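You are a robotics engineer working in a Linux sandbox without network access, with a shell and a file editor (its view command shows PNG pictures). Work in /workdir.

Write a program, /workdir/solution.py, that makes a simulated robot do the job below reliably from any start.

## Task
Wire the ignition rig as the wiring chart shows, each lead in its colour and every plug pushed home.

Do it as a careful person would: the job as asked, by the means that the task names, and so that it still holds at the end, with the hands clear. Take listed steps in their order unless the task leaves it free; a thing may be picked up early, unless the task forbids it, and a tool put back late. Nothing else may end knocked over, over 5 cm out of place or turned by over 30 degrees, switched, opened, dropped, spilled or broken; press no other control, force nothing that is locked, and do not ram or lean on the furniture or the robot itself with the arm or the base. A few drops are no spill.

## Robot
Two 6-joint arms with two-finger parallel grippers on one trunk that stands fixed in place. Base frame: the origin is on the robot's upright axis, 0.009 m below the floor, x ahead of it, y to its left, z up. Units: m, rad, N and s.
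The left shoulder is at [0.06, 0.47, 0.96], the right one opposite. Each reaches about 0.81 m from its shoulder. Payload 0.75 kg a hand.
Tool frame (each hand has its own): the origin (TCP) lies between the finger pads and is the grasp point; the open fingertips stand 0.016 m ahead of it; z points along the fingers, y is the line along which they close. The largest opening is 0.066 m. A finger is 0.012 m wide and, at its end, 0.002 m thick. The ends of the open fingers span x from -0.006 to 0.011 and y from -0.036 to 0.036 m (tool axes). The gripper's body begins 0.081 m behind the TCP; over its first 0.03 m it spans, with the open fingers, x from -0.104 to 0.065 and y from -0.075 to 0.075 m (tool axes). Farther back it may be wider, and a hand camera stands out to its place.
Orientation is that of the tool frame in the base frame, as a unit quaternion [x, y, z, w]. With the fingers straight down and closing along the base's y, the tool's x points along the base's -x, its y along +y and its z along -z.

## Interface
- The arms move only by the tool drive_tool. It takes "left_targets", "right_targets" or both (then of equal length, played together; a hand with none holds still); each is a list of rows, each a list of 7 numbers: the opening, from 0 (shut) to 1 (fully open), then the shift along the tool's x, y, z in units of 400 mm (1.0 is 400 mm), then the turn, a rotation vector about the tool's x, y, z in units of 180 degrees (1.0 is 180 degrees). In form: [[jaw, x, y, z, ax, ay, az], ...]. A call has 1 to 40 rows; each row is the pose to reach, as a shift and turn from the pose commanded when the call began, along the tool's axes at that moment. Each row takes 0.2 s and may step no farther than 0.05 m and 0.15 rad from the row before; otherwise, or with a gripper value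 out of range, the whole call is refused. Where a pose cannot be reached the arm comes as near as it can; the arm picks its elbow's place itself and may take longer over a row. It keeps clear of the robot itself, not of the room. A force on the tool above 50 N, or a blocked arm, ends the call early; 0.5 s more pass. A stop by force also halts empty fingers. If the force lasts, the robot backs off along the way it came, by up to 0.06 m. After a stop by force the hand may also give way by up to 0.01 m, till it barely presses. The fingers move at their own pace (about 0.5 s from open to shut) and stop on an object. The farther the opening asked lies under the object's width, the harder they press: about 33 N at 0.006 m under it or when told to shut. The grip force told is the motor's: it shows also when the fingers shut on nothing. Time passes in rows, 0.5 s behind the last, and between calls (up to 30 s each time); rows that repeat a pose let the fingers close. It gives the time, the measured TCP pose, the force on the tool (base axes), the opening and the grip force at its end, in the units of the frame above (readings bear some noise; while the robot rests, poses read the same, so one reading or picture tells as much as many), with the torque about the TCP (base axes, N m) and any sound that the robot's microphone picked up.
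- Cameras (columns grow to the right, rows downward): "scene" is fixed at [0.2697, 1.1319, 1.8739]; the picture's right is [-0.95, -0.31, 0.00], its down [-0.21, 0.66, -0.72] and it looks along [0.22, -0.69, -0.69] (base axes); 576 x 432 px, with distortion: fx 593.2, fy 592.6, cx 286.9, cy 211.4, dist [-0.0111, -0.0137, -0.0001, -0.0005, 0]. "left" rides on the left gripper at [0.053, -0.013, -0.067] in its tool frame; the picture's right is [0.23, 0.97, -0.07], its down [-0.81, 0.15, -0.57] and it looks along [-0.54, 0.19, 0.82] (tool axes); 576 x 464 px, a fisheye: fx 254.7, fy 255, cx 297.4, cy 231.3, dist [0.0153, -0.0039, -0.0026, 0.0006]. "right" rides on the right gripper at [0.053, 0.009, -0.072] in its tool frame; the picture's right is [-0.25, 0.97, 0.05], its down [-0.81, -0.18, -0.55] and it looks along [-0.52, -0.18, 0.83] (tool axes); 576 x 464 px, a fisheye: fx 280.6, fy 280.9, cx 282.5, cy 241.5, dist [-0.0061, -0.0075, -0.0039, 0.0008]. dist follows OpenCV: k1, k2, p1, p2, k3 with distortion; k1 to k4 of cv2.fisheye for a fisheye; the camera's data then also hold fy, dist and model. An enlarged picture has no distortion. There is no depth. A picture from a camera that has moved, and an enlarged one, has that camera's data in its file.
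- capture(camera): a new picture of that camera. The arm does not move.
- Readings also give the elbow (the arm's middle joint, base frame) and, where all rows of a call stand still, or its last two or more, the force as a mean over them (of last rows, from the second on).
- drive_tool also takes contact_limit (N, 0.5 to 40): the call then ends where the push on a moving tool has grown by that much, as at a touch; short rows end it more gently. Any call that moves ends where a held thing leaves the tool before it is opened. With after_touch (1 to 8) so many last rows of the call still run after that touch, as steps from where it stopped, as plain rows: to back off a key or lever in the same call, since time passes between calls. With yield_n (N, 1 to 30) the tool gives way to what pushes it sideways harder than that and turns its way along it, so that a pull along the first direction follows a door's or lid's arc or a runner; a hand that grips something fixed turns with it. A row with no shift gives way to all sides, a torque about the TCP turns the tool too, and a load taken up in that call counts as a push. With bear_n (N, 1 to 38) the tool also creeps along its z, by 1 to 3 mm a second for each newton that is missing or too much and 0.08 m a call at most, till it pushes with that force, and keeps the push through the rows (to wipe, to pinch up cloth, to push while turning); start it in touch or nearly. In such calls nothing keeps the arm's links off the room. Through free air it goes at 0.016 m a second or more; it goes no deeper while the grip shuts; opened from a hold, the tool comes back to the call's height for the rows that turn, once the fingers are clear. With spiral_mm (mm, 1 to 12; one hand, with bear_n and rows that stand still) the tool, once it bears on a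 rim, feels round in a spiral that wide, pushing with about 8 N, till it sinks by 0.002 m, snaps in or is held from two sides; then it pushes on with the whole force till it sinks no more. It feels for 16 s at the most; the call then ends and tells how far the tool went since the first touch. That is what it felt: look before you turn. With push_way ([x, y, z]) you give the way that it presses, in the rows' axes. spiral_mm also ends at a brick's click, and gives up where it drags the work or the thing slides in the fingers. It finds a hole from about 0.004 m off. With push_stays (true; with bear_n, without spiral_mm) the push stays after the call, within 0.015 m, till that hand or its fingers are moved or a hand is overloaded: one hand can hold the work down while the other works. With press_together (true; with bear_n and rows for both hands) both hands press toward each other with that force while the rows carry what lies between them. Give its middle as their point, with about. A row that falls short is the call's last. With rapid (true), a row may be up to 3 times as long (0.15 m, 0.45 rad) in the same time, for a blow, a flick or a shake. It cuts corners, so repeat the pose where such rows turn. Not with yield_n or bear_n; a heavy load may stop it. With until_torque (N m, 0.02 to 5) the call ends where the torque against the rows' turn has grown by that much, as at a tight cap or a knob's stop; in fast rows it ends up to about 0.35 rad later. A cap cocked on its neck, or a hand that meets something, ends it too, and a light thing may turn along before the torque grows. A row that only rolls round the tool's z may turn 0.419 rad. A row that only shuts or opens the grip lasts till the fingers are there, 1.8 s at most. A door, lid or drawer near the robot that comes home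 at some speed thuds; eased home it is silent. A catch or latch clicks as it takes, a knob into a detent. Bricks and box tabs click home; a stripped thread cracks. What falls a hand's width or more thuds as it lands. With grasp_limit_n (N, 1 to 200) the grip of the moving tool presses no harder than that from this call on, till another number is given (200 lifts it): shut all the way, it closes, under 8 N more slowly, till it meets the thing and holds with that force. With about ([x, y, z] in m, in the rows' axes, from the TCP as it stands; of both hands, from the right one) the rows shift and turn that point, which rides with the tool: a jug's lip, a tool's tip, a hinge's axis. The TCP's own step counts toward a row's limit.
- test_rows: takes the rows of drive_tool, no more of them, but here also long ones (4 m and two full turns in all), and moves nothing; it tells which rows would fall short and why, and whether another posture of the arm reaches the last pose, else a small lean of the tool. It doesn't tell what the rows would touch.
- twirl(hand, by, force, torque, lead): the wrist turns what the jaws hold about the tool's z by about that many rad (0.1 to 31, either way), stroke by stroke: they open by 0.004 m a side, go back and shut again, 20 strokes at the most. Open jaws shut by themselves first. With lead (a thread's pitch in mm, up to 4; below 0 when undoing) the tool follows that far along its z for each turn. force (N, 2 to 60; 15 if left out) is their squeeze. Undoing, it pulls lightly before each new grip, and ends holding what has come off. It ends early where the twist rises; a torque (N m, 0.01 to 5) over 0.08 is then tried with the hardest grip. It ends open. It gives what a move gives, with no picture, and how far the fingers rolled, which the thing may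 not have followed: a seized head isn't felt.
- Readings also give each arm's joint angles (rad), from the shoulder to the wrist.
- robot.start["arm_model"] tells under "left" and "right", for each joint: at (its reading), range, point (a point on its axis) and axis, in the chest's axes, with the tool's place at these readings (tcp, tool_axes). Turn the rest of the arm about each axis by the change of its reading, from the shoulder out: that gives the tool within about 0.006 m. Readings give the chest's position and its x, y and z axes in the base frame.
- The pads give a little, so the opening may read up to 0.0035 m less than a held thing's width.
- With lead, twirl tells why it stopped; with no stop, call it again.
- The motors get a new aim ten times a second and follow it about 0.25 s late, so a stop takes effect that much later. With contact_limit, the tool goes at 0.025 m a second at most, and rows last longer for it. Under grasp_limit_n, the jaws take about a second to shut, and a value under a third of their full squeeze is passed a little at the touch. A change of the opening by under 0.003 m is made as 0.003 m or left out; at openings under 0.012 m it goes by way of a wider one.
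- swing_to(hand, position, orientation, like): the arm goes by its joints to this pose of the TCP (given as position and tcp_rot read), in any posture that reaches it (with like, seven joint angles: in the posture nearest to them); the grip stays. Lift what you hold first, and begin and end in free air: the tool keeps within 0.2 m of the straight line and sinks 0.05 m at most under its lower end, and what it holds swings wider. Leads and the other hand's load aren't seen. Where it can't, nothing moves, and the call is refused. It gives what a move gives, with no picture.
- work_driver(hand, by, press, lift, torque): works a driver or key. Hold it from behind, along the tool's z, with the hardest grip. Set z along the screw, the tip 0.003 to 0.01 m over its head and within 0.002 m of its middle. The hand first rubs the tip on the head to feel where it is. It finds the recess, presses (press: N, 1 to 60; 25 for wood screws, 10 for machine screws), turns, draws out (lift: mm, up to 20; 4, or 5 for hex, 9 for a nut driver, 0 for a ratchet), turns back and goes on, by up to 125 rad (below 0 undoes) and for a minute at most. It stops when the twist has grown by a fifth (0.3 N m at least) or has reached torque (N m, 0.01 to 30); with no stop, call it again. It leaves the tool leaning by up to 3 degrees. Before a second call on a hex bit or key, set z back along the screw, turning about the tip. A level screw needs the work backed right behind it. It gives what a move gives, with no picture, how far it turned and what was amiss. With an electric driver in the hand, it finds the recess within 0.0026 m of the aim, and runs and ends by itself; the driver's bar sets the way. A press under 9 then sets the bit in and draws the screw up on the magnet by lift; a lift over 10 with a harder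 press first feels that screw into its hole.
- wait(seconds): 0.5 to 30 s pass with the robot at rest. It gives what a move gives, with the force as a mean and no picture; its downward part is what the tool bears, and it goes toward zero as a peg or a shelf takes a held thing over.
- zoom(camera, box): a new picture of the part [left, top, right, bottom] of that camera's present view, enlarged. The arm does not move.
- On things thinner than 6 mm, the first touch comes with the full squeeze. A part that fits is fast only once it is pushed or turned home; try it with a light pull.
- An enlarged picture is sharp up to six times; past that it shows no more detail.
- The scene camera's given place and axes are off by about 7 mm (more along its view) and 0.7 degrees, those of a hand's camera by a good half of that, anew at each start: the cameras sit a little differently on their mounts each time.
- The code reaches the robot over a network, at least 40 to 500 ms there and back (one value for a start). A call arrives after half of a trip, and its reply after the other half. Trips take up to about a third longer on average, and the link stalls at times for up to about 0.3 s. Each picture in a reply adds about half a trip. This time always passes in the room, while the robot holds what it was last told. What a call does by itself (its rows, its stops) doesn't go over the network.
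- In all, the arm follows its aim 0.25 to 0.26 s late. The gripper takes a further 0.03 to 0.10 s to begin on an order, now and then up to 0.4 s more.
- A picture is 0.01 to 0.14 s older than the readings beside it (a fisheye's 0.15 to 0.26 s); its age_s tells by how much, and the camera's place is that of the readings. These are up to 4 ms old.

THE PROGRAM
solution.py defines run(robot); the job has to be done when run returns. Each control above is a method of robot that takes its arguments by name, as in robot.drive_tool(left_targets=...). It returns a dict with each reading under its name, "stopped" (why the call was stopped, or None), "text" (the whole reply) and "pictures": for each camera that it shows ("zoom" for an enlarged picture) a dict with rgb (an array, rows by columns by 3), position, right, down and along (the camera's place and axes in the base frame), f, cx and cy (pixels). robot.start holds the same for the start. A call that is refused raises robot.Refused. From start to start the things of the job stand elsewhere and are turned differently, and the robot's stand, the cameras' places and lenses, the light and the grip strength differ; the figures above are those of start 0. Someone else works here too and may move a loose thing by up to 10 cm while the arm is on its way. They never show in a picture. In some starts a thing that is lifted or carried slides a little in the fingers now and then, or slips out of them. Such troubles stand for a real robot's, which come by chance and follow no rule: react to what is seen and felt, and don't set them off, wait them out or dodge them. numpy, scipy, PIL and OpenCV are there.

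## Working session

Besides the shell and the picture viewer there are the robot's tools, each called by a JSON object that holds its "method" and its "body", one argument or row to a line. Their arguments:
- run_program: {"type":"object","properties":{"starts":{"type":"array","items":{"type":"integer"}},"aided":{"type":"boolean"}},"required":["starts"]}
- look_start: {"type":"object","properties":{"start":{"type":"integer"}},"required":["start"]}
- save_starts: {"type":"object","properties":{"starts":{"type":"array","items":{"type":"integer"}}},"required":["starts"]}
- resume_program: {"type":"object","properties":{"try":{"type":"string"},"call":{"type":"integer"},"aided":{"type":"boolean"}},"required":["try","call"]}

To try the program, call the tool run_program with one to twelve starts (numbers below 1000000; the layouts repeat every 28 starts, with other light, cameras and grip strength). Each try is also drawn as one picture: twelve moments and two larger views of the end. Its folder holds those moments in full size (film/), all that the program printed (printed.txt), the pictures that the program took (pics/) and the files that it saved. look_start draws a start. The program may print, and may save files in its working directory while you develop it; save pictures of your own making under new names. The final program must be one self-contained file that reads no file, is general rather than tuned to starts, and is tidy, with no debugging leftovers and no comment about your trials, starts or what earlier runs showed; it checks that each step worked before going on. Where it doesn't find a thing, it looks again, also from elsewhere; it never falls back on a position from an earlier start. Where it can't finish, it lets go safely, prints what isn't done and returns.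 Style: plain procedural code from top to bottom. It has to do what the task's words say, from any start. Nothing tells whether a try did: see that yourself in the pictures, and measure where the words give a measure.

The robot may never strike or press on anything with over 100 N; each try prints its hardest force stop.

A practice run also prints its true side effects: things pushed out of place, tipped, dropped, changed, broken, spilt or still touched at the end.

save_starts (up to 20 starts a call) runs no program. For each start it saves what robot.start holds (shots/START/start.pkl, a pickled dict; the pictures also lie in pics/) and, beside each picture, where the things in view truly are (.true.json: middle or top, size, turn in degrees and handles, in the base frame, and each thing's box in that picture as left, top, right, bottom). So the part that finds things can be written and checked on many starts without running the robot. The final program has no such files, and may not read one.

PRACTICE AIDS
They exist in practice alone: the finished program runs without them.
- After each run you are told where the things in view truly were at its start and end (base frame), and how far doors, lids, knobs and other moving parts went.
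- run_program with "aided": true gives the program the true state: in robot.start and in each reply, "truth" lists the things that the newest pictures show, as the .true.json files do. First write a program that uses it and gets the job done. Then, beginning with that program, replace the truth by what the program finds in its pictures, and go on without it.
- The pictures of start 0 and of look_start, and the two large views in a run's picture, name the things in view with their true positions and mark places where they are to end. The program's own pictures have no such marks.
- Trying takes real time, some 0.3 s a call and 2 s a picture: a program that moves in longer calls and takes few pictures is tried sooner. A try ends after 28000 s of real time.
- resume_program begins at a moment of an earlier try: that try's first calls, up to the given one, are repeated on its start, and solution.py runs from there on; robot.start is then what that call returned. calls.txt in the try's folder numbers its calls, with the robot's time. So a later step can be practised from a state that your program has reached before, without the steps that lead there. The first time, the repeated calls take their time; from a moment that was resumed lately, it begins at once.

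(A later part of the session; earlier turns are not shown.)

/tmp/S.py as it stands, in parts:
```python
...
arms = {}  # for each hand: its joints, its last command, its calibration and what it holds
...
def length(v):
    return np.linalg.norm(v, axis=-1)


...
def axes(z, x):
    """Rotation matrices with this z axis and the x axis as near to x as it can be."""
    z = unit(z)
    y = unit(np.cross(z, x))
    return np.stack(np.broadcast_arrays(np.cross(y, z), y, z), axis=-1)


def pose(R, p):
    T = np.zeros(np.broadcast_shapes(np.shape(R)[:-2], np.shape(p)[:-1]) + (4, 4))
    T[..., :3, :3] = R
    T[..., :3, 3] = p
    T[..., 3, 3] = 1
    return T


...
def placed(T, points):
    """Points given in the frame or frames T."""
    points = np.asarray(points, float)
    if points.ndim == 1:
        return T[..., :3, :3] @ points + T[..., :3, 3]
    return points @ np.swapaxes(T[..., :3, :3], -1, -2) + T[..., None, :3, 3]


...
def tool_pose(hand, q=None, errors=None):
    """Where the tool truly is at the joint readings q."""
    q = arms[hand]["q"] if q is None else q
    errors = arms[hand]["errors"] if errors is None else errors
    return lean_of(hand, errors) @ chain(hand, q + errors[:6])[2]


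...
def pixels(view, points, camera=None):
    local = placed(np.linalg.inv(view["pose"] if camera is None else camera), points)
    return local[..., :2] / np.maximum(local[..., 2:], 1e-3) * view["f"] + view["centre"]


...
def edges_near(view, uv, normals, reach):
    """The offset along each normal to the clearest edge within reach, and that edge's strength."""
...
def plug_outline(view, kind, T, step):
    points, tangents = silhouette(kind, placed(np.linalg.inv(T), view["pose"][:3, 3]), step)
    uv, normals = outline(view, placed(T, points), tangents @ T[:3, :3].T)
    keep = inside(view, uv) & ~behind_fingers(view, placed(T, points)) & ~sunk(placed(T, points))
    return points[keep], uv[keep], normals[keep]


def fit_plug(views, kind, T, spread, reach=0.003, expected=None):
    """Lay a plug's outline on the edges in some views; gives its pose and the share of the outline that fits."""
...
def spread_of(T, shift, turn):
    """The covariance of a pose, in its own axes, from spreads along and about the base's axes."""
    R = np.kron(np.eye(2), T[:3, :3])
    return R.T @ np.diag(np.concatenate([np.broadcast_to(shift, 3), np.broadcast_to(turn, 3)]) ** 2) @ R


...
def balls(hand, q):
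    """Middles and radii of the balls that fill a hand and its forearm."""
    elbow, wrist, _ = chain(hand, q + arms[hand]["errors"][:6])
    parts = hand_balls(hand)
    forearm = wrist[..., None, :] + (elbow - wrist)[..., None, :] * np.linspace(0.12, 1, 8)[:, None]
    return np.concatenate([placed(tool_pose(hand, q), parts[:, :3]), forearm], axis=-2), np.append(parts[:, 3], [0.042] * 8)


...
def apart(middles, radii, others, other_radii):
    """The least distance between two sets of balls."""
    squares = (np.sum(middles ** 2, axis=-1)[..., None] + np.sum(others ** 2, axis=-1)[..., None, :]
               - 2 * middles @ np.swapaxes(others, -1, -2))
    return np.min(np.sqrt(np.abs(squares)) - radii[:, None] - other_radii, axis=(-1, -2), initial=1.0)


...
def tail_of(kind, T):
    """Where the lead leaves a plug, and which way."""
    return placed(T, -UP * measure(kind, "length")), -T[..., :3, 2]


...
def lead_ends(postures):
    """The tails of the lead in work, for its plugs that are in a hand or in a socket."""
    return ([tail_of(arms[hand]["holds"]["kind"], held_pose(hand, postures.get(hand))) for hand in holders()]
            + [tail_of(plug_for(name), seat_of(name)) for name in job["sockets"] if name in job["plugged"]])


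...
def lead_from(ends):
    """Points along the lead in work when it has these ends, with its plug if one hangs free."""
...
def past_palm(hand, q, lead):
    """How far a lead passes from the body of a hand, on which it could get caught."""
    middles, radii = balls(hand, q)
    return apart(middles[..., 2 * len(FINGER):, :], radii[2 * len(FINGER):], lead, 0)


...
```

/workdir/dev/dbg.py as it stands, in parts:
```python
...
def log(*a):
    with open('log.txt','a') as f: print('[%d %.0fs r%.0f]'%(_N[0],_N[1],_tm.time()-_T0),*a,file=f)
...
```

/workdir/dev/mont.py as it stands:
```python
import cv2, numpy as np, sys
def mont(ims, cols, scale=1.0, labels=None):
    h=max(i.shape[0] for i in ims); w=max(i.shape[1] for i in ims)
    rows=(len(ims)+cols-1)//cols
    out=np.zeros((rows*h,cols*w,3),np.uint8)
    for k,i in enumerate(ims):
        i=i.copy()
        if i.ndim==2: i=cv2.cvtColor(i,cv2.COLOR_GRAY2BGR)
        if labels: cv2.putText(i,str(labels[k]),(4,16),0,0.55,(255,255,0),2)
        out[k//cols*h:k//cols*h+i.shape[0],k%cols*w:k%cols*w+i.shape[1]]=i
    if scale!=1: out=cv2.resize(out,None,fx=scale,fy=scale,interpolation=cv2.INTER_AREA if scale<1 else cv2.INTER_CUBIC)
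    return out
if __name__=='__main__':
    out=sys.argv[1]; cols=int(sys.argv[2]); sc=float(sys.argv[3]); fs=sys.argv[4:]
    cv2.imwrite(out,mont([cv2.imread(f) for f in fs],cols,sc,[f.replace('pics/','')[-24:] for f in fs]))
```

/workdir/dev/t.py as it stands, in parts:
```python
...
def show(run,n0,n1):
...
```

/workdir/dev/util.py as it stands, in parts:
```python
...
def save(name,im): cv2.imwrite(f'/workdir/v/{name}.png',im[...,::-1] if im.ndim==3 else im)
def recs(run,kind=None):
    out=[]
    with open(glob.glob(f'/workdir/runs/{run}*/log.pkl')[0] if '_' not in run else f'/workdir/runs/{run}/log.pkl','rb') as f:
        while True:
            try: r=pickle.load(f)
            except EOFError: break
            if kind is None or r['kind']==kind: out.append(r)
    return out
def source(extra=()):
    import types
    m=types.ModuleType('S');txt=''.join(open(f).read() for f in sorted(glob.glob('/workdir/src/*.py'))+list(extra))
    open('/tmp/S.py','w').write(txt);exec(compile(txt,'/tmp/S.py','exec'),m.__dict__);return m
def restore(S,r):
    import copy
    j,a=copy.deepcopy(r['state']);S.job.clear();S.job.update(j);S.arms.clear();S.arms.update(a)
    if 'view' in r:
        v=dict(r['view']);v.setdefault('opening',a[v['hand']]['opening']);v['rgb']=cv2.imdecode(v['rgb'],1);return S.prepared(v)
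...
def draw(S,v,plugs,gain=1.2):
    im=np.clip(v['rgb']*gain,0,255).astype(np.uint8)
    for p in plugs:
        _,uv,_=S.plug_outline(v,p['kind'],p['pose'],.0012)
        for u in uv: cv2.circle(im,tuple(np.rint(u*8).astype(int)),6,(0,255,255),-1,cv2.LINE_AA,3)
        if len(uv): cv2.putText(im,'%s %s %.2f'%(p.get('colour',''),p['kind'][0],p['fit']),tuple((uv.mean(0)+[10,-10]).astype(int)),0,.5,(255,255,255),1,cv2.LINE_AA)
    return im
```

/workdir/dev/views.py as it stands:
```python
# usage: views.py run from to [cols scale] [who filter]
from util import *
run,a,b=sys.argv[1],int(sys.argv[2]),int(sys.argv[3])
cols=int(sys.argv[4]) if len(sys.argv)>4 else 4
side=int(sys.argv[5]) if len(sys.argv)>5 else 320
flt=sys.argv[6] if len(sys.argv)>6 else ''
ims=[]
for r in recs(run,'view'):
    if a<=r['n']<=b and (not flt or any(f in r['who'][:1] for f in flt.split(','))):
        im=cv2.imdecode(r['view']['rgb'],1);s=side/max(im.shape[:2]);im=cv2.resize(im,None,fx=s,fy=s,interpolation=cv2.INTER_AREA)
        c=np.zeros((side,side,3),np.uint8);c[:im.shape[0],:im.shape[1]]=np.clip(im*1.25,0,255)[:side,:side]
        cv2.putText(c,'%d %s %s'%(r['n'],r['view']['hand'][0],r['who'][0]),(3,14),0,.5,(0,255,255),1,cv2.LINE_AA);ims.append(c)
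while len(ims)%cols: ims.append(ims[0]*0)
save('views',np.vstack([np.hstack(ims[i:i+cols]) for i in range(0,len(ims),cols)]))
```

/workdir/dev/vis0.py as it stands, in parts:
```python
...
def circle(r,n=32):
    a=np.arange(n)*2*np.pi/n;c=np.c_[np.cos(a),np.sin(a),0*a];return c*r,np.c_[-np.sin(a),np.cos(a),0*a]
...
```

{"method": "run_program", "body": {
  "starts": [18,7,0]
}}

```text
start 18: the program ran to its end; ended at 716 s after 365 calls; force stops 1, the hardest at 50 N; side effects: ig lead1 b is still touched; picture: runs/021_start18/film.png
truly, at the start (base frame, m): red plug lead middle [0.541, 0.46, 0.749]; short black plug middle [0.516, 0.36, 0.753], turned 158.0 degrees; long black plug middle [0.555, 0.342, 0.756], turned 50.0 degrees; red plug lead middle [0.36, 0.4, 0.749]; short black plug middle [0.421, 0.31, 0.753], turned 80.0 degrees; long black plug middle [0.462, 0.345, 0.756], turned 171.0 degrees; red plug lead middle [0.457, -0.375, 0.749]; short black plug middle [0.454, -0.262, 0.753], turned 107.0 degrees; long black plug middle [0.518, -0.278, 0.756], turned 146.0 degrees; red plug lead middle [0.652, -0.311, 0.749]; short black plug middle [0.58, -0.23, 0.753], turned 90.0 degrees; long black plug middle [0.623, -0.199, 0.756], turned 168.0 degrees; blue coil lead middle [0.324, 0.037, 0.749]; short black plug middle [0.249, 0.154, 0.753], turned 50.0 degrees; short black plug middle [0.344, -0.105, 0.753], turned 169.0 degrees; yellow wire middle [0.229, 0.378, 0.748]
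truly, at the end (base frame, m): red plug lead middle [0.505, 0.14, 0.971]; short black plug middle [0.445, 0.049, 0.895], turned 116.0 degrees; long black plug middle [0.56, 0.228, 0.867], turned 99.0 degrees; red plug lead middle [0.478, 0.098, 0.969]; short black plug middle [0.398, 0.044, 0.894], turned 6.0 degrees; long black plug middle [0.57, 0.135, 0.859], turned 85.0 degrees; red plug lead middle [0.457, -0.375, 0.749]; short black plug middle [0.454, -0.262, 0.753], turned 107.0 degrees; long black plug middle [0.518, -0.278, 0.756], turned 146.0 degrees; red plug lead middle [0.652, -0.311, 0.749]; short black plug middle [0.58, -0.23, 0.753], turned 90.0 degrees; long black plug middle [0.623, -0.199, 0.756], turned 168.0 degrees; blue coil lead middle [0.31, 0.023, 0.749]; short black plug middle [0.224, 0.135, 0.753], turned 53.0 degrees; short black plug middle [0.352, -0.115, 0.753], turned 178.0 degrees; yellow wire middle [0.229, 0.378, 0.748]

start 7: the program ran to its end; ended at 407 s after 164 calls; force stops 0; side effects: ig lead2 b is still touched; picture: runs/021_start7/film.png
truly, at the start (base frame, m): red plug lead middle [0.65, 0.286, 0.743]; short black plug middle [0.613, 0.187, 0.747], turned 77.0 degrees; long black plug middle [0.663, 0.174, 0.749], turned 56.0 degrees; red plug lead middle [0.643, 0.276, 0.75]; short black plug middle [0.537, 0.249, 0.747], turned -142.0 degrees; long black plug middle [0.565, 0.195, 0.749], turned -147.0 degrees; red plug lead middle [0.353, -0.392, 0.745]; short black plug middle [0.388, -0.285, 0.747], turned 157.0 degrees; long black plug middle [0.468, -0.353, 0.749], turned 106.0 degrees; red plug lead middle [0.6, -0.444, 0.744]; long black plug middle [0.535, -0.344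, 0.749], turned 75.0 degrees; blue coil lead middle [0.322, -0.1, 0.744]; short black plug middle [0.346, 0.029, 0.747], turned -4.0 degrees; short black plug middle [0.28, -0.219, 0.747], turned -158.0 degrees; yellow wire middle [0.491, 0.339, 0.742]; yellow bullet plug middle [0.453, 0.251, 0.746], turned 115.0 degrees
truly, at the end (base frame, m): red plug lead middle [0.65, 0.286, 0.744]; short black plug middle [0.613, 0.187, 0.747], turned 108.0 degrees; long black plug middle [0.663, 0.174, 0.749], turned 50.0 degrees; red plug lead middle [0.272, -0.039, 1.08]; short black plug middle [0.332, -0.084, 0.992], turned 16.0 degrees; long black plug middle [0.387, -0.015, 1.118], turned 90.0 degrees; red plug lead middle [0.353, -0.392, 0.745]; short black plug middle [0.388, -0.285, 0.747], turned 157.0 degrees; long black plug middle [0.468, -0.353, 0.749], turned 106.0 degrees; red plug lead middle [0.6, -0.444, 0.744]; short black plug middle [0.494, -0.419, 0.747], turned -174.0 degrees; blue coil lead middle [0.322, -0.1, 0.744]; short black plug middle [0.28, -0.219, 0.747], turned -158.0 degrees; yellow wire middle [0.491, 0.339, 0.742]; yellow bullet plug middle [0.453, 0.251, 0.746], turned 115.0 degrees; yellow bullet plug middle [0.5, 0.272, 0.746], turned 1.0 degrees

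start 0: the program ran to its end; ended at 285 s after 100 calls; force stops 0; side effects: ig lead2 b is still touched; picture: runs/021_start0/film.png
truly, at the start (base frame, m): red plug lead middle [0.648, 0.386, 0.756]; short black plug middle [0.639, 0.282, 0.758], turned 172.0 degrees; long black plug middle [0.675, 0.275, 0.76], turned -175.0 degrees; red plug lead middle [0.596, 0.404, 0.756]; short black plug middle [0.524, 0.323, 0.757], turned 134.0 degrees; long black plug middle [0.569, 0.294, 0.76], turned -117.0 degrees; red plug lead middle [0.375, -0.354, 0.754]; short black plug middle [0.343, -0.236, 0.757], turned 157.0 degrees; long black plug middle [0.472, -0.271, 0.76], turned -25.0 degrees; red plug lead middle [0.541, -0.416, 0.754]; short black plug middle [0.519, -0.311, 0.757], turned 63.0 degrees; long black plug middle [0.572, -0.306, 0.76], turned 130.0 degrees; blue coil lead middle [0.353, 0.093, 0.754]; short black plug middle [0.383, 0.215, 0.758], turned -79.0 degrees; short black plug middle [0.26, 0.003, 0.757], turned -53.0 degrees; yellow wire middle [0.471, 0.419, 0.753]
truly, at the end (base frame, m): red plug lead middle [0.42, 0.142, 0.833]; short black plug middle [0.488, 0.218, 0.812], turned 96.0 degrees; long black plug middle [0.467, 0.227, 0.772], turned 84.0 degrees; red plug lead middle [0.379, 0.025, 1.001]; short black plug middle [0.381, 0.11, 0.836], turned 41.0 degrees; long black plug middle [0.437, -0.006, 1.139], turned 91.0 degrees; red plug lead middle [0.375, -0.354, 0.754]; short black plug middle [0.343, -0.236, 0.757], turned 157.0 degrees; long black plug middle [0.472, -0.271, 0.76], turned -25.0 degrees; red plug lead middle [0.541, -0.416, 0.754]; short black plug middle [0.519, -0.311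, 0.757], turned 63.0 degrees; long black plug middle [0.572, -0.306, 0.76], turned 130.0 degrees; blue coil lead middle [0.353, 0.093, 0.754]; short black plug middle [0.383, 0.215, 0.758], turned -79.0 degrees; short black plug middle [0.26, 0.003, 0.757], turned -53.0 degrees; yellow wire middle [0.471, 0.419, 0.753]
```

```bash
cd /workdir; cat > dev/show.sh <<'EOF'
#!/bin/bash
# compact log view: show.sh run [extra-exclude-regex]
grep -Ev "steer|  rest |MARK push_home|PLAN|File |^$|Traceback${2:+|$2}" /workdir/runs/$1/log.txt | sed -E 's/ r[0-9]+\]/]/; s/proud.shallow/ps/; s/ tail \(array.*//' | cut -c1-${W:-170} | uniq -c | sed -E 's/^ +1 //; s/^ +([0-9]+) /\1x /'
EOF
chmod +x dev/show.sh; for s in 18 7 0; do echo == $s; dev/show.sh 021_start$s 'bear'; done
```

```text
== 18
[40 96s] MARK wire red
[40 96s] MARK find_plug 
[44 110s]   seen [('red', 'short', 0.94), ('red', 'long', 0.88), ('red', 'long', 0.83)]
[45 113s] MARK pick_up left
[53 124s]  hold left fit 0.52 -43.1 0.4 14.1 phi -85.5 open 20.8 ps 17.1 6.6
[54 126s] MARK hand_over right
[59 140s]  hold left fit 0.39 -42.0 0.2 12.9 phi -83.8 open 20.8 ps 16.0 4.1
[71 166s]  hold right fit 0.68 -6.7 1.3 -12.2 phi 130.1 open 10.5 ps -25.7 -18.3
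[74 171s]  hold right fit 0.68 -8.1 1.4 -11.1 phi 130.2 open 10.5 ps -27.5 -18.4
[74 171s] MARK hand_over left
[77 178s]  hold right fit 0.71 -9.1 1.4 -10.2 phi 130.0 open 10.5 ps -28.9 -18.3
[91 202s]  hold left fit 0.51 30.7 0.6 40.6 phi 41.3 open 21.5 ps 17.0 3.0
[94 207s]  hold left fit 0.62 35.1 -0.5 36.8 phi 48.1 open 22.2 ps 17.0 2.7
[94 207s] MARK take_hanging right
[94 207s] MARK hold_up left
[101 237s]  hold left fit 0.55 35.9 0.1 34.7 phi 48.1 open 22.2 ps 16.2 0.5
[105 242s]   hangs off red 49.7 -0.6 66.5
[117 258s]  hold right fit 0.44 32.4 0.1 22.7 phi 52.5 open 15.5 ps 20.1 -3.3
[117 258s] MARK bring_both right near left tower
[118 264s] MARK plug_in right near left tower
[120 267s]  hold right fit 0.81 33.7 0.7 16.5 phi 65.1 open 16.5 ps 18.5 -1.8
[121 267s]   mouth 0.3 1.7 0.8 14 True
[126 274s]  hold right fit 0.81 33.6 0.6 16.6 phi 65.0 open 16.5 ps 18.5 -1.7
[128 275s]  hold right fit 0.78 33.5 0.7 16.7 phi 64.8 open 16.5 ps 18.5 -1.7
[130 280s]  hold right fit 0.78 33.5 0.7 16.6 phi 65.0 open 16.5 ps 18.4 -1.7
[131 285s] TEXT ['heard: snap']
[137 299s] MARK plug_in left cylinder 2
[139 301s]  hold left fit 0.86 37.1 -0.1 33.2 phi 50.5 open 23.5 ps 16.1 0.6
[140 301s]   mouth -0.1 -1.2 0.1 9 True
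[145 307s]  hold left fit 0.85 37.3 -0.1 33.0 phi 50.7 open 23.5 ps 16.1 0.5
[147 312s]  hold left fit 0.81 37.0 0.3 33.2 phi 50.2 open 23.5 ps 16.1 0.4
[149 317s]  hold left fit 0.79 37.1 0.5 33.0 phi 50.6 open 23.5 ps 16.0 0.5
[151 322s]  hold left fit 0.79 37.2 0.7 32.6 phi 51.1 open 23.5 ps 15.8 0.5
[153 327s]  hold left fit 0.78 37.2 1.0 32.4 phi 51.4 open 23.8 ps 15.7 0.6
[155 332s]  hold left fit 0.76 36.9 1.3 32.5 phi 51.1 open 23.8 ps 15.6 0.6
[156 337s] TEXT ['heard: snap']
[161 348s] MARK wire red
[161 348s] MARK find_plug 
[164 354s]   seen [('red', 'long', 1.0), ('red', 'short', 1.0)]
[165 357s] MARK pick_up left
[173 367s]  hold left fit 0.57 42.4 0.7 25.1 phi 69.8 open 20.8 ps 15.6 6.0
[174 369s] MARK take_hanging right
[174 369s] MARK hold_up left
[181 400s]  hold left fit 0.64 42.3 0.0 25.2 phi 70.5 open 20.8 ps 15.5 6.7
[185 404s]   hangs off red 60.6 -32.3 33.5
[198 423s] TROUBLE a plug is not seen at rest ['next_step', 'take_hanging', 'take', 'at_rest']
[202 434s]  hold left fit 0.64 42.0 0.3 25.7 phi 70.0 open 20.8 ps 15.4 6.9
[202 434s] MARK take_hanging right
[202 434s] MARK hold_up left
[206 444s]  hold left fit 0.64 41.9 0.4 25.8 phi 69.9 open 20.8 ps 15.4 7.0
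[214 452s]   hangs off red 30.4 -55.6 38.3
[231 477s] TROUBLE a plug is not seen at rest ['next_step', 'take_hanging', 'take', 'at_rest']
[236 490s]  hold left fit 0.66 41.9 0.5 25.8 phi 70.0 open 20.8 ps 15.4 7.1
[236 490s] MARK take_hanging right
[236 490s] MARK hold_up left
[241 504s]  hold left fit 0.61 42.7 0.4 24.3 phi 71.5 open 20.8 ps 15.4 6.5
[245 508s]   hangs off red 59.3 -32.0 32.3
[258 528s] TROUBLE a plug is not seen at rest ['next_step', 'take_hanging', 'take', 'at_rest']
[262 540s]  hold left fit 0.62 42.9 0.4 23.8 phi 71.9 open 20.8 ps 15.4 6.3
[262 540s] MARK take_hanging right
[262 540s] MARK hold_up left
[267 555s]  hold left fit 0.63 42.3 0.6 25.0 phi 70.9 open 20.8 ps 15.3 6.9
[271 560s]   hangs off red 69.7 -1.6 53.7
[286 582s]  hold right fit 0.49 28.5 0.2 23.4 phi 54.2 open 16.5 ps 17.4 0.5
[286 582s] MARK bring_both right far left tower
[288 593s] MARK plug_in right far left tower
[290 596s]  hold right fit 0.81 29.8 0.2 21.6 phi 57.3 open 17.5 ps 17.5 0.1
[291 596s]   mouth -0.4 2.2 -0.0 10 True
[298 604s]  hold right fit 0.81 29.6 0.1 21.9 phi 56.9 open 17.5 ps 17.5 0.2
[300 606s]  hold right fit 0.82 29.6 0.1 21.9 phi 56.8 open 17.5 ps 17.5 0.2
[302 611s]  hold right fit 0.85 29.5 0.1 22.1 phi 56.7 open 17.5 ps 17.4 0.3
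[303 616s] TEXT ['heard: snap']
[309 634s] MARK plug_in left cylinder 1
[311 636s]  hold left fit 0.80 45.0 0.1 18.5 phi 76.3 open 21.7 ps 15.6 4.0
[312 636s]   mouth -0.2 -0.5 0.2 2 True
[317 641s]  hold left fit 0.76 45.2 0.0 18.0 phi 76.6 open 22.0 ps 15.6 3.8
[319 643s]  hold left fit 0.77 45.1 0.1 18.1 phi 76.6 open 22.0 ps 15.6 3.9
[321 645s]  hold left fit 0.74 45.1 0.1 18.0 phi 76.7 open 22.0 ps 15.6 3.8
[323 650s]  hold left fit 0.73 45.0 0.2 18.4 phi 76.2 open 22.0 ps 15.6 3.9
[325 655s]  hold left fit 0.71 45.0 0.2 18.3 phi 76.4 open 22.0 ps 15.5 3.9
[327 660s] TROUBLE the plug in the left hand is not seen ['next_step', 'plug_in', 'push_home', 'check_hold']
[331 666s] TROUBLE the plug in the left hand is not seen ['recover', 'check_hold']
[335 672s]  hold left fit 0.37 52.2 -1.9 16.4 phi 68.1 open 22.0 ps 21.6 -7.0
[336 675s] TEXT ['stops so far: 1, the hardest at 50 N', 'stopped in row 5 (left hand): the force on the tool passed its limit at 50 N (the readings are from after the st
[337 676s] TEXT ['stops so far: 1, the hardest at 50 N']
[337 676s] TROUBLE the arm was stopped: stopped in row 5 (left hand): the force on the tool passed its limit at 50 N (the readings are from after the stop); the commanded
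[338 677s] TEXT ['stops so far: 1, the hardest at 50 N']
[339 680s] TEXT ['stops so far: 1, the hardest at 50 N']
[340 681s] TEXT ['stops so far: 1, the hardest at 50 N']
[341 681s] TROUBLE the plug in the left hand is not seen ['recover', 'check_hold']
[342 683s] TEXT ['stops so far: 1, the hardest at 50 N']
[343 686s] TEXT ['stops so far: 1, the hardest at 50 N']
[344 687s] TEXT ['stops so far: 1, the hardest at 50 N']
[345 687s] TROUBLE the plug in the left hand is not seen ['recover', 'check_hold']
[346 689s] TEXT ['stops so far: 1, the hardest at 50 N']
[347 691s] TEXT ['stops so far: 1, the hardest at 50 N']
[348 693s] TEXT ['stops so far: 1, the hardest at 50 N']
[349 693s] TROUBLE the plug in the left hand is not seen ['recover', 'check_hold']
[350 695s] TEXT ['stops so far: 1, the hardest at 50 N']
[351 697s] TEXT ['stops so far: 1, the hardest at 50 N']
[352 699s] TEXT ['stops so far: 1, the hardest at 50 N']
[353 699s] TROUBLE the plug in the left hand is not seen ['recover', 'check_hold']
[354 701s] TEXT ['stops so far: 1, the hardest at 50 N']
[355 703s] TEXT ['stops so far: 1, the hardest at 50 N']
[356 704s] TEXT ['stops so far: 1, the hardest at 50 N']
[357 704s] TROUBLE the plug in the left hand is not seen ['recover', 'check_hold']
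[358 706s] TEXT ['stops so far: 1, the hardest at 50 N']
[359 709s] TEXT ['stops so far: 1, the hardest at 50 N']
[360 710s] TEXT ['stops so far: 1, the hardest at 50 N']
[361 710s] TROUBLE the plug in the left hand is not seen ['recover', 'check_hold']
[362 712s] TEXT ['stops so far: 1, the hardest at 50 N']
[363 714s] TEXT ['stops so far: 1, the hardest at 50 N']
[364 716s] TEXT ['stops so far: 1, the hardest at 50 N']
[365 716s] TROUBLE the plug in the left hand is not seen ['recover', 'check_hold']
<run_path>.Trouble: loop
[365 716s] END real 1007 cpu 79
== 7
[43 118s] MARK wire red
[43 118s] MARK find_plug 
[47 135s]   seen [('red', 'long', 0.99), ('red', 'short', 0.9), ('yellow', 'bullet', 0.83), ('red', 'short', 0.83), ('red', 'long', 0.83), ('yellow', 'bullet', 0.74)]
[48 138s] MARK pick_up left
[57 148s]  hold left fit 0.48 39.1 0.1 -1.2 phi 104.8 open 17.9 ps 11.3 4.4
[58 151s] MARK hand_over right
[64 171s]  hold left fit 0.60 39.1 0.6 -0.6 phi 104.0 open 17.9 ps 11.2 4.4
[75 195s] TROUBLE the plug in the right hand is not seen ['next_step', 'hand_over', 'take', 'close_on', 'check_hold']
[80 210s]  hold left fit 0.53 39.2 0.6 -0.0 phi 100.6 open 17.9 ps 11.3 2.8
[80 210s] MARK hand_over right
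[82 213s]  hold left fit 0.53 39.2 0.6 -0.0 phi 100.6 open 17.9 ps 11.4 2.8
[97 244s] TROUBLE the plug in the right hand is not seen ['next_step', 'hand_over', 'take', 'close_on', 'check_hold']
[102 260s]  hold left fit 0.54 39.2 0.5 -0.2 phi 101.0 open 17.9 ps 11.4 2.9
[102 260s] MARK hand_over right
[104 262s]  hold left fit 0.53 39.2 0.5 -0.3 phi 100.9 open 17.9 ps 11.4 2.8
[116 290s] TROUBLE the plug in the right hand is not seen ['next_step', 'hand_over', 'take', 'close_on', 'check_hold']
[121 305s]  hold left fit 0.53 39.2 0.5 -0.1 phi 100.9 open 17.9 ps 11.3 2.9
[121 305s] MARK hand_over right
[123 308s]  hold left fit 0.54 39.2 0.5 -0.1 phi 100.7 open 17.9 ps 11.4 2.8
[137 340s]  hold right fit 0.37 -3.2 -0.8 17.0 phi 113.5 open 9.2 ps -35.8 9.5
[140 344s]  hold right fit 0.59 -4.6 -0.2 6.1 phi 134.1 open 9.0 ps -32.0 -3.5
[140 344s] MARK hand_over left
[143 351s]  hold right fit 0.57 -4.9 -0.5 7.9 phi 131.8 open 9.0 ps -33.6 -2.0
[152 364s] TROUBLE a plug is not seen at rest ['next_step', 'hand_over', 'take', 'at_rest']
[157 380s]  hold right fit 0.60 -7.4 -0.7 9.3 phi 134.1 open 9.0 ps -36.3 -3.1
[157 380s] MARK hand_over left
[160 388s]  hold right fit 0.55 -4.8 -0.7 10.3 phi 129.2 open 9.0 ps -35.1 0.3
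cv2.error: OpenCV(4.12.0) /io/opencv/modules/core/src/matmul.dispatch.cpp:657: error: (-215:Assertion failed) src1.size == src2.size in function 'scaleAdd'
[164 407s] END real 458 cpu 50
== 0
[39 102s] MARK wire red
[39 102s] MARK find_plug 
[43 118s]   seen [('red', 'long', 1.0), ('red', 'short', 0.98), ('red', 'short', 0.96), ('red', 'long', 0.95), ('yellow', 'bullet', 0.91), ('yellow', 'bullet', 0.83)]
[44 121s] MARK pick_up left
[54 133s]  hold left fit 0.58 43.8 1.9 12.2 phi 87.8 open 19.3 ps 14.2 6.6
[55 136s] MARK hand_over right
[59 153s]  hold left fit 0.62 44.4 2.2 12.6 phi 86.6 open 19.3 ps 14.9 6.1
[71 179s]  hold right fit 0.66 -8.4 2.2 -12.3 phi 129.2 open 9.5 ps -25.5 -19.5
[74 184s]  hold right fit 0.67 -9.2 2.2 -11.4 phi 127.9 open 9.6 ps -27.2 -19.3
[74 184s] MARK hand_over left
[77 190s]  hold right fit 0.68 -9.2 2.2 -11.4 phi 128.0 open 9.6 ps -27.1 -19.3
[88 245s] TROUBLE a pose is out of the left arm's reach ['next_step', 'hand_over', 'take', 'move_to']
[93 260s]  hold right fit 0.66 -8.4 2.6 -15.0 phi 126.5 open 9.6 ps -24.8 -21.8
[93 260s] MARK hand_over left
[96 266s]  hold right fit 0.66 -8.3 2.6 -15.1 phi 126.5 open 9.6 ps -24.7 -21.8
cv2.error: OpenCV(4.12.0) /io/opencv/modules/core/src/matmul.dispatch.cpp:657: error: (-215:Assertion failed) src1.size == src2.size in function 'scaleAdd'
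[100 285s] END real 323 cpu 27
```

```bash
cd /workdir/dev && python3 views.py 021_start18 53 101 6 213 && cp ../v/views.png ../v/views_a.png && python3 views.py 021_start7 50 76 6 213;  cp ../v/views.png ../v/views_b.png; python3 views.py 021_start0 48 100 6 213 check_hold,pick_up; python3 - <<'EOF'
import cv2,numpy as np
cv2.imwrite('/workdir/v/m.png',np.vstack([cv2.imread('/workdir/v/views_b.png'),cv2.imread('/workdir/v/views.png')]))
EOF
```

```text
(no output)
```

View /workdir/v/views_a.png

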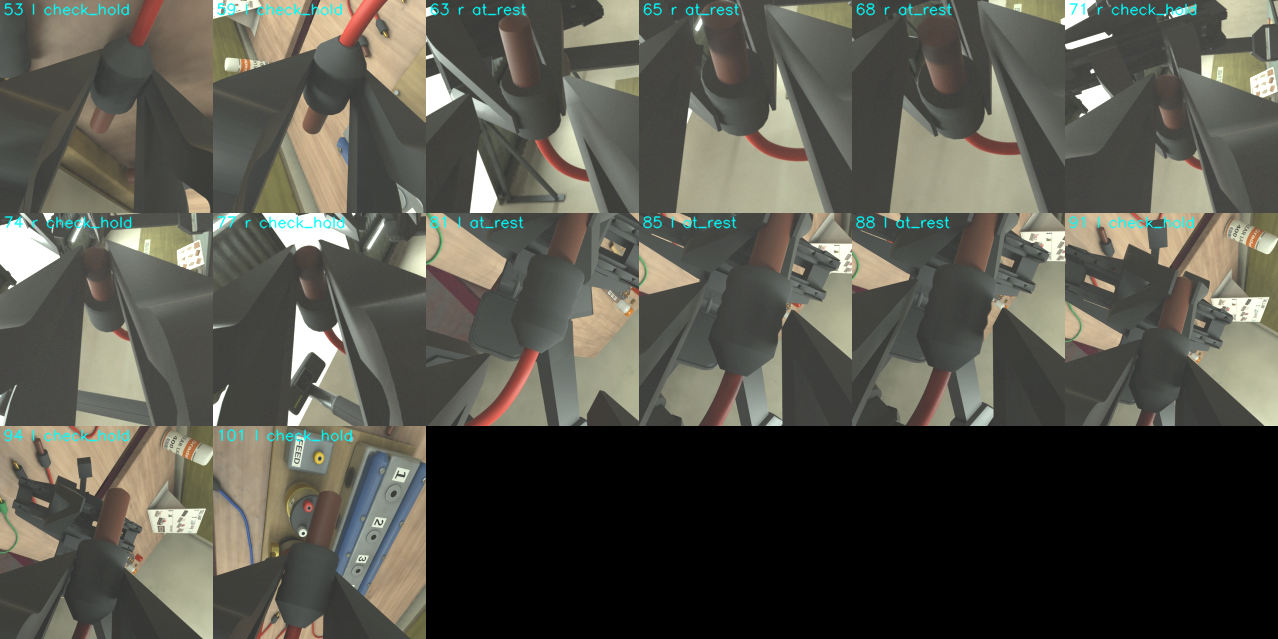

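View /workdir/v/m.png

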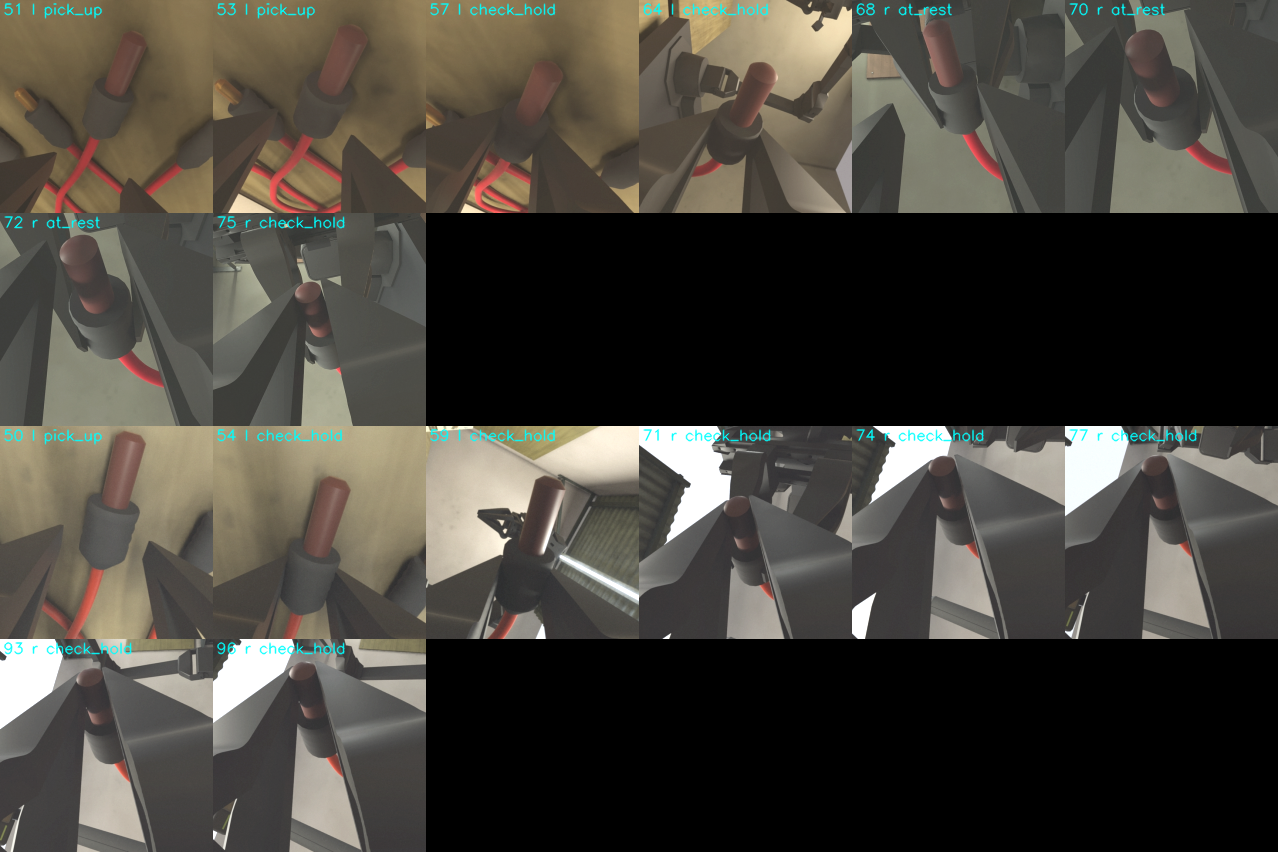

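```bash
cd /workdir/dev && cat > t.py <<'EOF'
from util import *
S=source()
V={r['n']:r for r in recs('021_start18','view')};N=sorted(V)
ims=[]
for n in (110,114,117,120,190,192,198,223,225,283,286,325,327,252,312):
    n=min(N,key=lambda k:abs(k-n));r=V[n];v=restore(S,r);h=v['hand'];P=[]
    if r['who'][0]=='check_hold':
        H=V[N[N.index(n)+1]]['state'][1][h]['holds']
        if H: P=[dict(kind=H['kind'],pose=S.tool_pose(h)@H['pose'],fit=0)]
    im=draw(S,v,P,1.5);cv2.putText(im,'%d %s'%(n,r['who'][0]),(5,25),0,.9,(0,255,255),2)
    ims.append(cv2.resize(im,(300,300),interpolation=cv2.INTER_AREA))
save('m',np.vstack([np.hstack(ims[i:i+5]) for i in range(0,len(ims),5)]))
EOF
python3 t.py; grep -E '^\[(1[89]|2[0-5]|3[12])[0-9] ' ../runs/021_start18/log.txt | grep -E 'rest |bear' | cut -c1-110
```

```text
[185 404s r494]   rest [0.3599 0.0358 0.9611] [ 0.39  0.19 -0.9 ]
[190 412s r504]   rest [0.359  0.0347 0.9614] [ 0.4   0.19 -0.9 ]
[198 423s r526] TROUBLE a plug is not seen at rest ['next_step', 'take_hanging', 'take', 'at_rest']
[214 452s r565]   rest [0.3348 0.0179 0.9706] [ 0.51  0.29 -0.81]
[221 464s r580]   rest [0.3587 0.034  0.9606] [ 0.4   0.19 -0.9 ]
[231 477s r608] TROUBLE a plug is not seen at rest ['next_step', 'take_hanging', 'take', 'at_rest']
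[245 508s r650]   rest [0.35   0.0978 0.9165] [ 0.39  0.19 -0.9 ]
[250 516s r659]   rest [0.3493 0.0969 0.9176] [ 0.41  0.19 -0.89]
[258 528s r685] TROUBLE a plug is not seen at rest ['next_step', 'take_hanging', 'take', 'at_rest']
[316 641s r879]   bear 7 -> -0.2 -1.0 -3.5 F -9.3 1.5 11.7 tilt 0.1 -0.3
[318 643s r882]   bear 9 -> -0.5 -0.5 -3.9 F -8.6 2.4 15.6 tilt 0.1 -0.2
[320 645s r886]   bear 11 -> -0.5 -0.8 -10.1 F -5.6 -0.8 11.7 tilt 0.1 0.2
[322 650s r897]   bear 11 -> -0.4 0.2 -18.6 F -6.1 0.9 9.3 tilt 0.0 0.4
[324 655s r908]   bear 11 -> 0.2 -0.3 -20.4 F -8.7 1.5 14.8 tilt 0.3 -0.3
[326 660s r920]   bear 11 -> 0.2 -0.2 -22.6 F -8.7 1.1 14.6 tilt 0.4 -0.2
```

View /workdir/v/m.png

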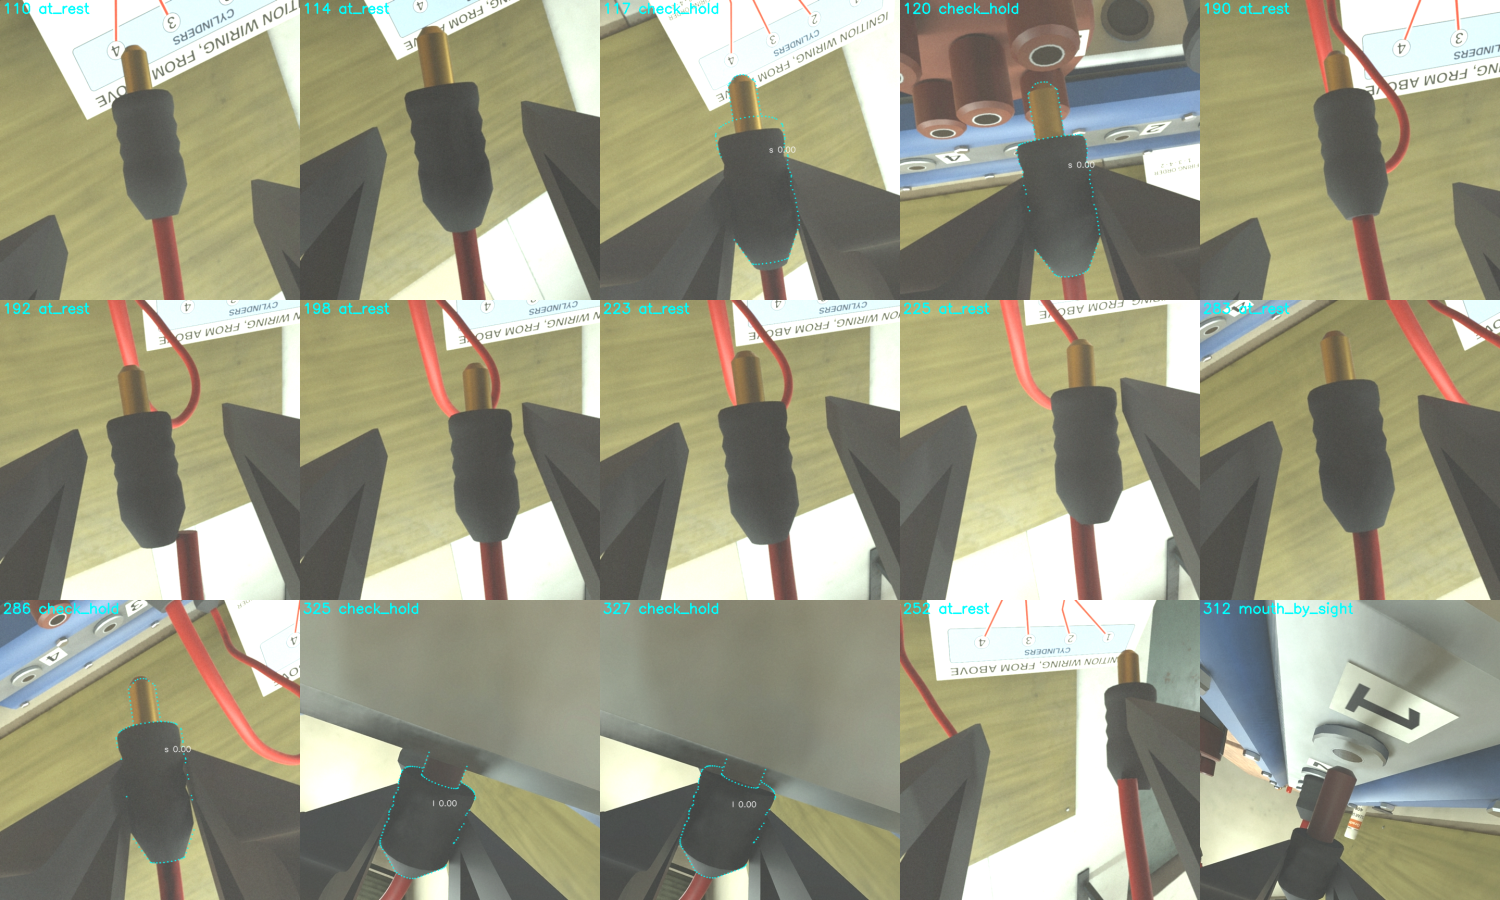

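```bash
cd /workdir/dev && cat > t.py <<'EOF'
from util import *
S=source()
V={r['n']:r for r in recs('021_start18','view')};N=sorted(V)
for n,tip,way in ((192,[0.359,0.0347,0.9614],[.4,.19,-.9]),(223,[0.3587,0.034,0.9606],[.4,.19,-.9]),(252,[0.3493,0.0969,0.9176],[.41,.19,-.89])):
    v=restore(S,V[n]);T=S.pose(S.axes(way,[0,1,0]),tip);tool=S.tool_pose('right')
    ends=S.lead_ends({})+[S.tail_of('short',T)]
    print(n,'tool z',tool[:3,2],'holder tail in tool',S.placed(np.linalg.inv(tool),ends[0][0]),tool[:3,:3].T@ends[0][1],'past',S.past_palm('right',S.arms['right']['q'],S.lead_from(ends)),'arms',S.apart(*S.balls('left',S.arms['left']['q']),*S.balls('right',S.arms['right']['q'])))
ims=[]
for a,b in ((182,192),(211,223),(242,252),(268,283)):
    restore(S,V[b]);M,r=S.balls('right',S.arms['right']['q']);v=restore(S,V[min(N,key=lambda k:abs(k-a))]);im=v['rgb'].copy()
    for m,rr in zip(M[:69],r): cv2.circle(im,tuple(np.rint(S.pixels(v,m)).astype(int)),int(rr*v['f']/S.length(m-v['pose'][:3,3])),(0,255,255),1)
    ims.append(cv2.resize(im,(400,400)))
save('m',np.hstack(ims))
EOF
python3 t.py
```

```text
192 tool z [ 0.8627  0.4866 -0.1379] holder tail in tool [-0.209   0.0933 -0.0068] [ 0.051  -0.528  -0.8477] past 0.016799854313536765 arms 0.13236759521866895
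223 tool z [ 0.8438  0.5184 -0.139 ] holder tail in tool [-0.2153  0.0837 -0.0029] [ 0.0687 -0.4834 -0.8727] past 0.01834654782676551 arms 0.13509383829406327
252 tool z [ 0.7164  0.6791 -0.1601] holder tail in tool [-0.2249  0.0501  0.011 ] [ 0.1443 -0.2919 -0.9455] past 0.016344547581113592 arms 0.14029975782907125
```

View /workdir/v/m.png

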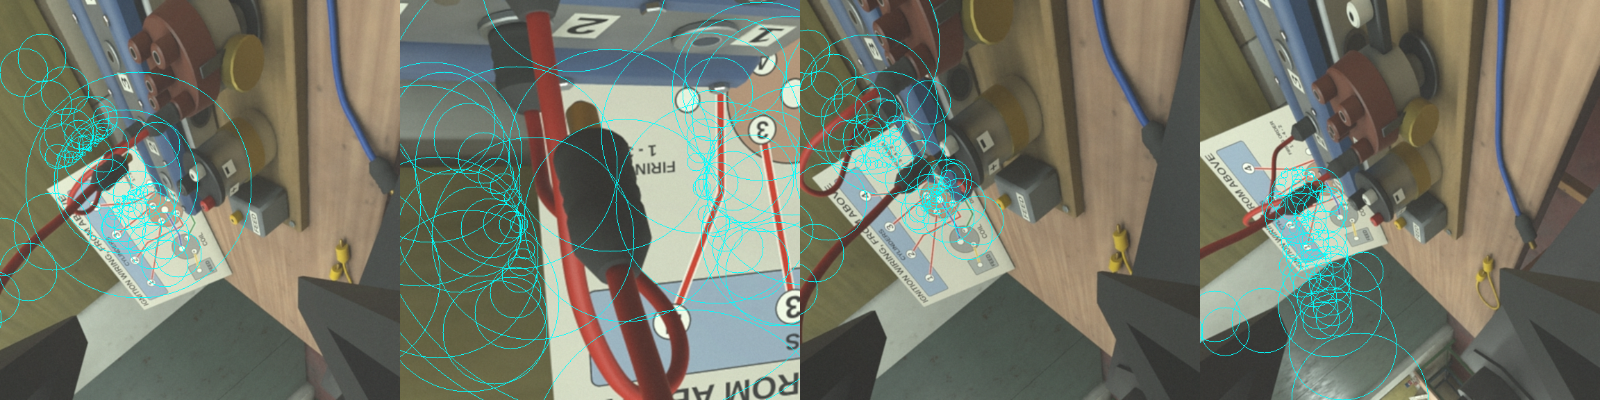

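```bash
cd /workdir/dev && cat > t.py <<'EOF'
from util import *
import time
S=source()
V={r['n']:r for r in recs('021_start18','view')};N=sorted(V)
ims=[]
for n,m in ((117,121),(91,101),(101,140),(286,291)):
    r=V[n];v=restore(S,r);h=v['hand'];tool=S.tool_pose(h);H=S.arms[h]['holds'];kind=H['kind']
    for P in (H['pose'],V[m]['state'][1][h]['holds']['pose']):
        t=time.time();T,fit=S.fit_plug([v],kind,tool@P,S.spread_of(P,(0.005, 0.001, 0.005), (0.03, 0.2, 0.03)),.002);t=time.time()-t
        Q=np.linalg.inv(tool)@T
        print(n,P[:3,3]*1000,P[:3,2],'->',Q[:3,3]*1000,Q[:3,2],'%.2f %.3fs'%(fit,t))
        im=np.clip(v['rgb']*1.6,0,255).astype(np.uint8)
        pts,uv,nr=S.plug_outline(v,kind,T,.0006);o,s=S.edges_near(v,uv,nr,2)
        for u,oo,ss in zip(uv,o,s): cv2.circle(im,tuple(np.rint(u).astype(int)),1,(0,255,0) if abs(oo)<1.2 and ss>5 else (255,255,0) if abs(oo)<1.2 and ss>2 else (255,0,0),-1)
        ims.append(im[100:540,160:420])
save('m',np.vstack([np.hstack(ims[i::2]) for i in range(2)]))
EOF
python3 t.py
```

```text
117 [33.6076  0.2379 16.5323] [0.907  0.0102 0.4209] -> [33.0892 -0.047  17.6485] [0.8992 0.0035 0.4375] 0.57 0.031s
117 [33.6816  0.6746 16.4906] [0.9067 0.0149 0.4216] -> [33.0843 -0.04   17.66  ] [0.8991 0.0038 0.4377] 0.58 0.030s
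91 [32.8255 -1.0545 38.8423] [0.684  0.0032 0.7295] -> [30.4925  0.3098 39.8218] [ 0.6428 -0.0121  0.766 ] 0.52 0.032s
91 [35.083  -0.4856 36.8368] [ 0.7442 -0.027   0.6674] -> [35.4438 -0.1544 36.2989] [ 0.7506 -0.0223  0.6604] 0.41 0.032s
101 [35.083  -0.4856 36.8368] [ 0.7442 -0.027   0.6674] -> [35.4462 -0.374  35.9737] [ 0.749  -0.0195  0.6623] 0.45 0.032s
101 [37.0716 -0.0557 33.2251] [0.7721 0.0008 0.6355] -> [35.8158  0.1856 34.8285] [0.7453 0.002  0.6667] 0.53 0.034s
286 [27.8441  0.0625 22.43  ] [ 0.8254 -0.0038  0.5645] -> [29.0408 -0.3391 22.6284] [0.8224 0.003  0.569 ] 0.54 0.030s
286 [29.8032  0.1844 21.6047] [0.8416 0.0126 0.54  ] -> [28.6224  0.1687 23.1833] [0.8127 0.0142 0.5826] 0.57 0.028s
```

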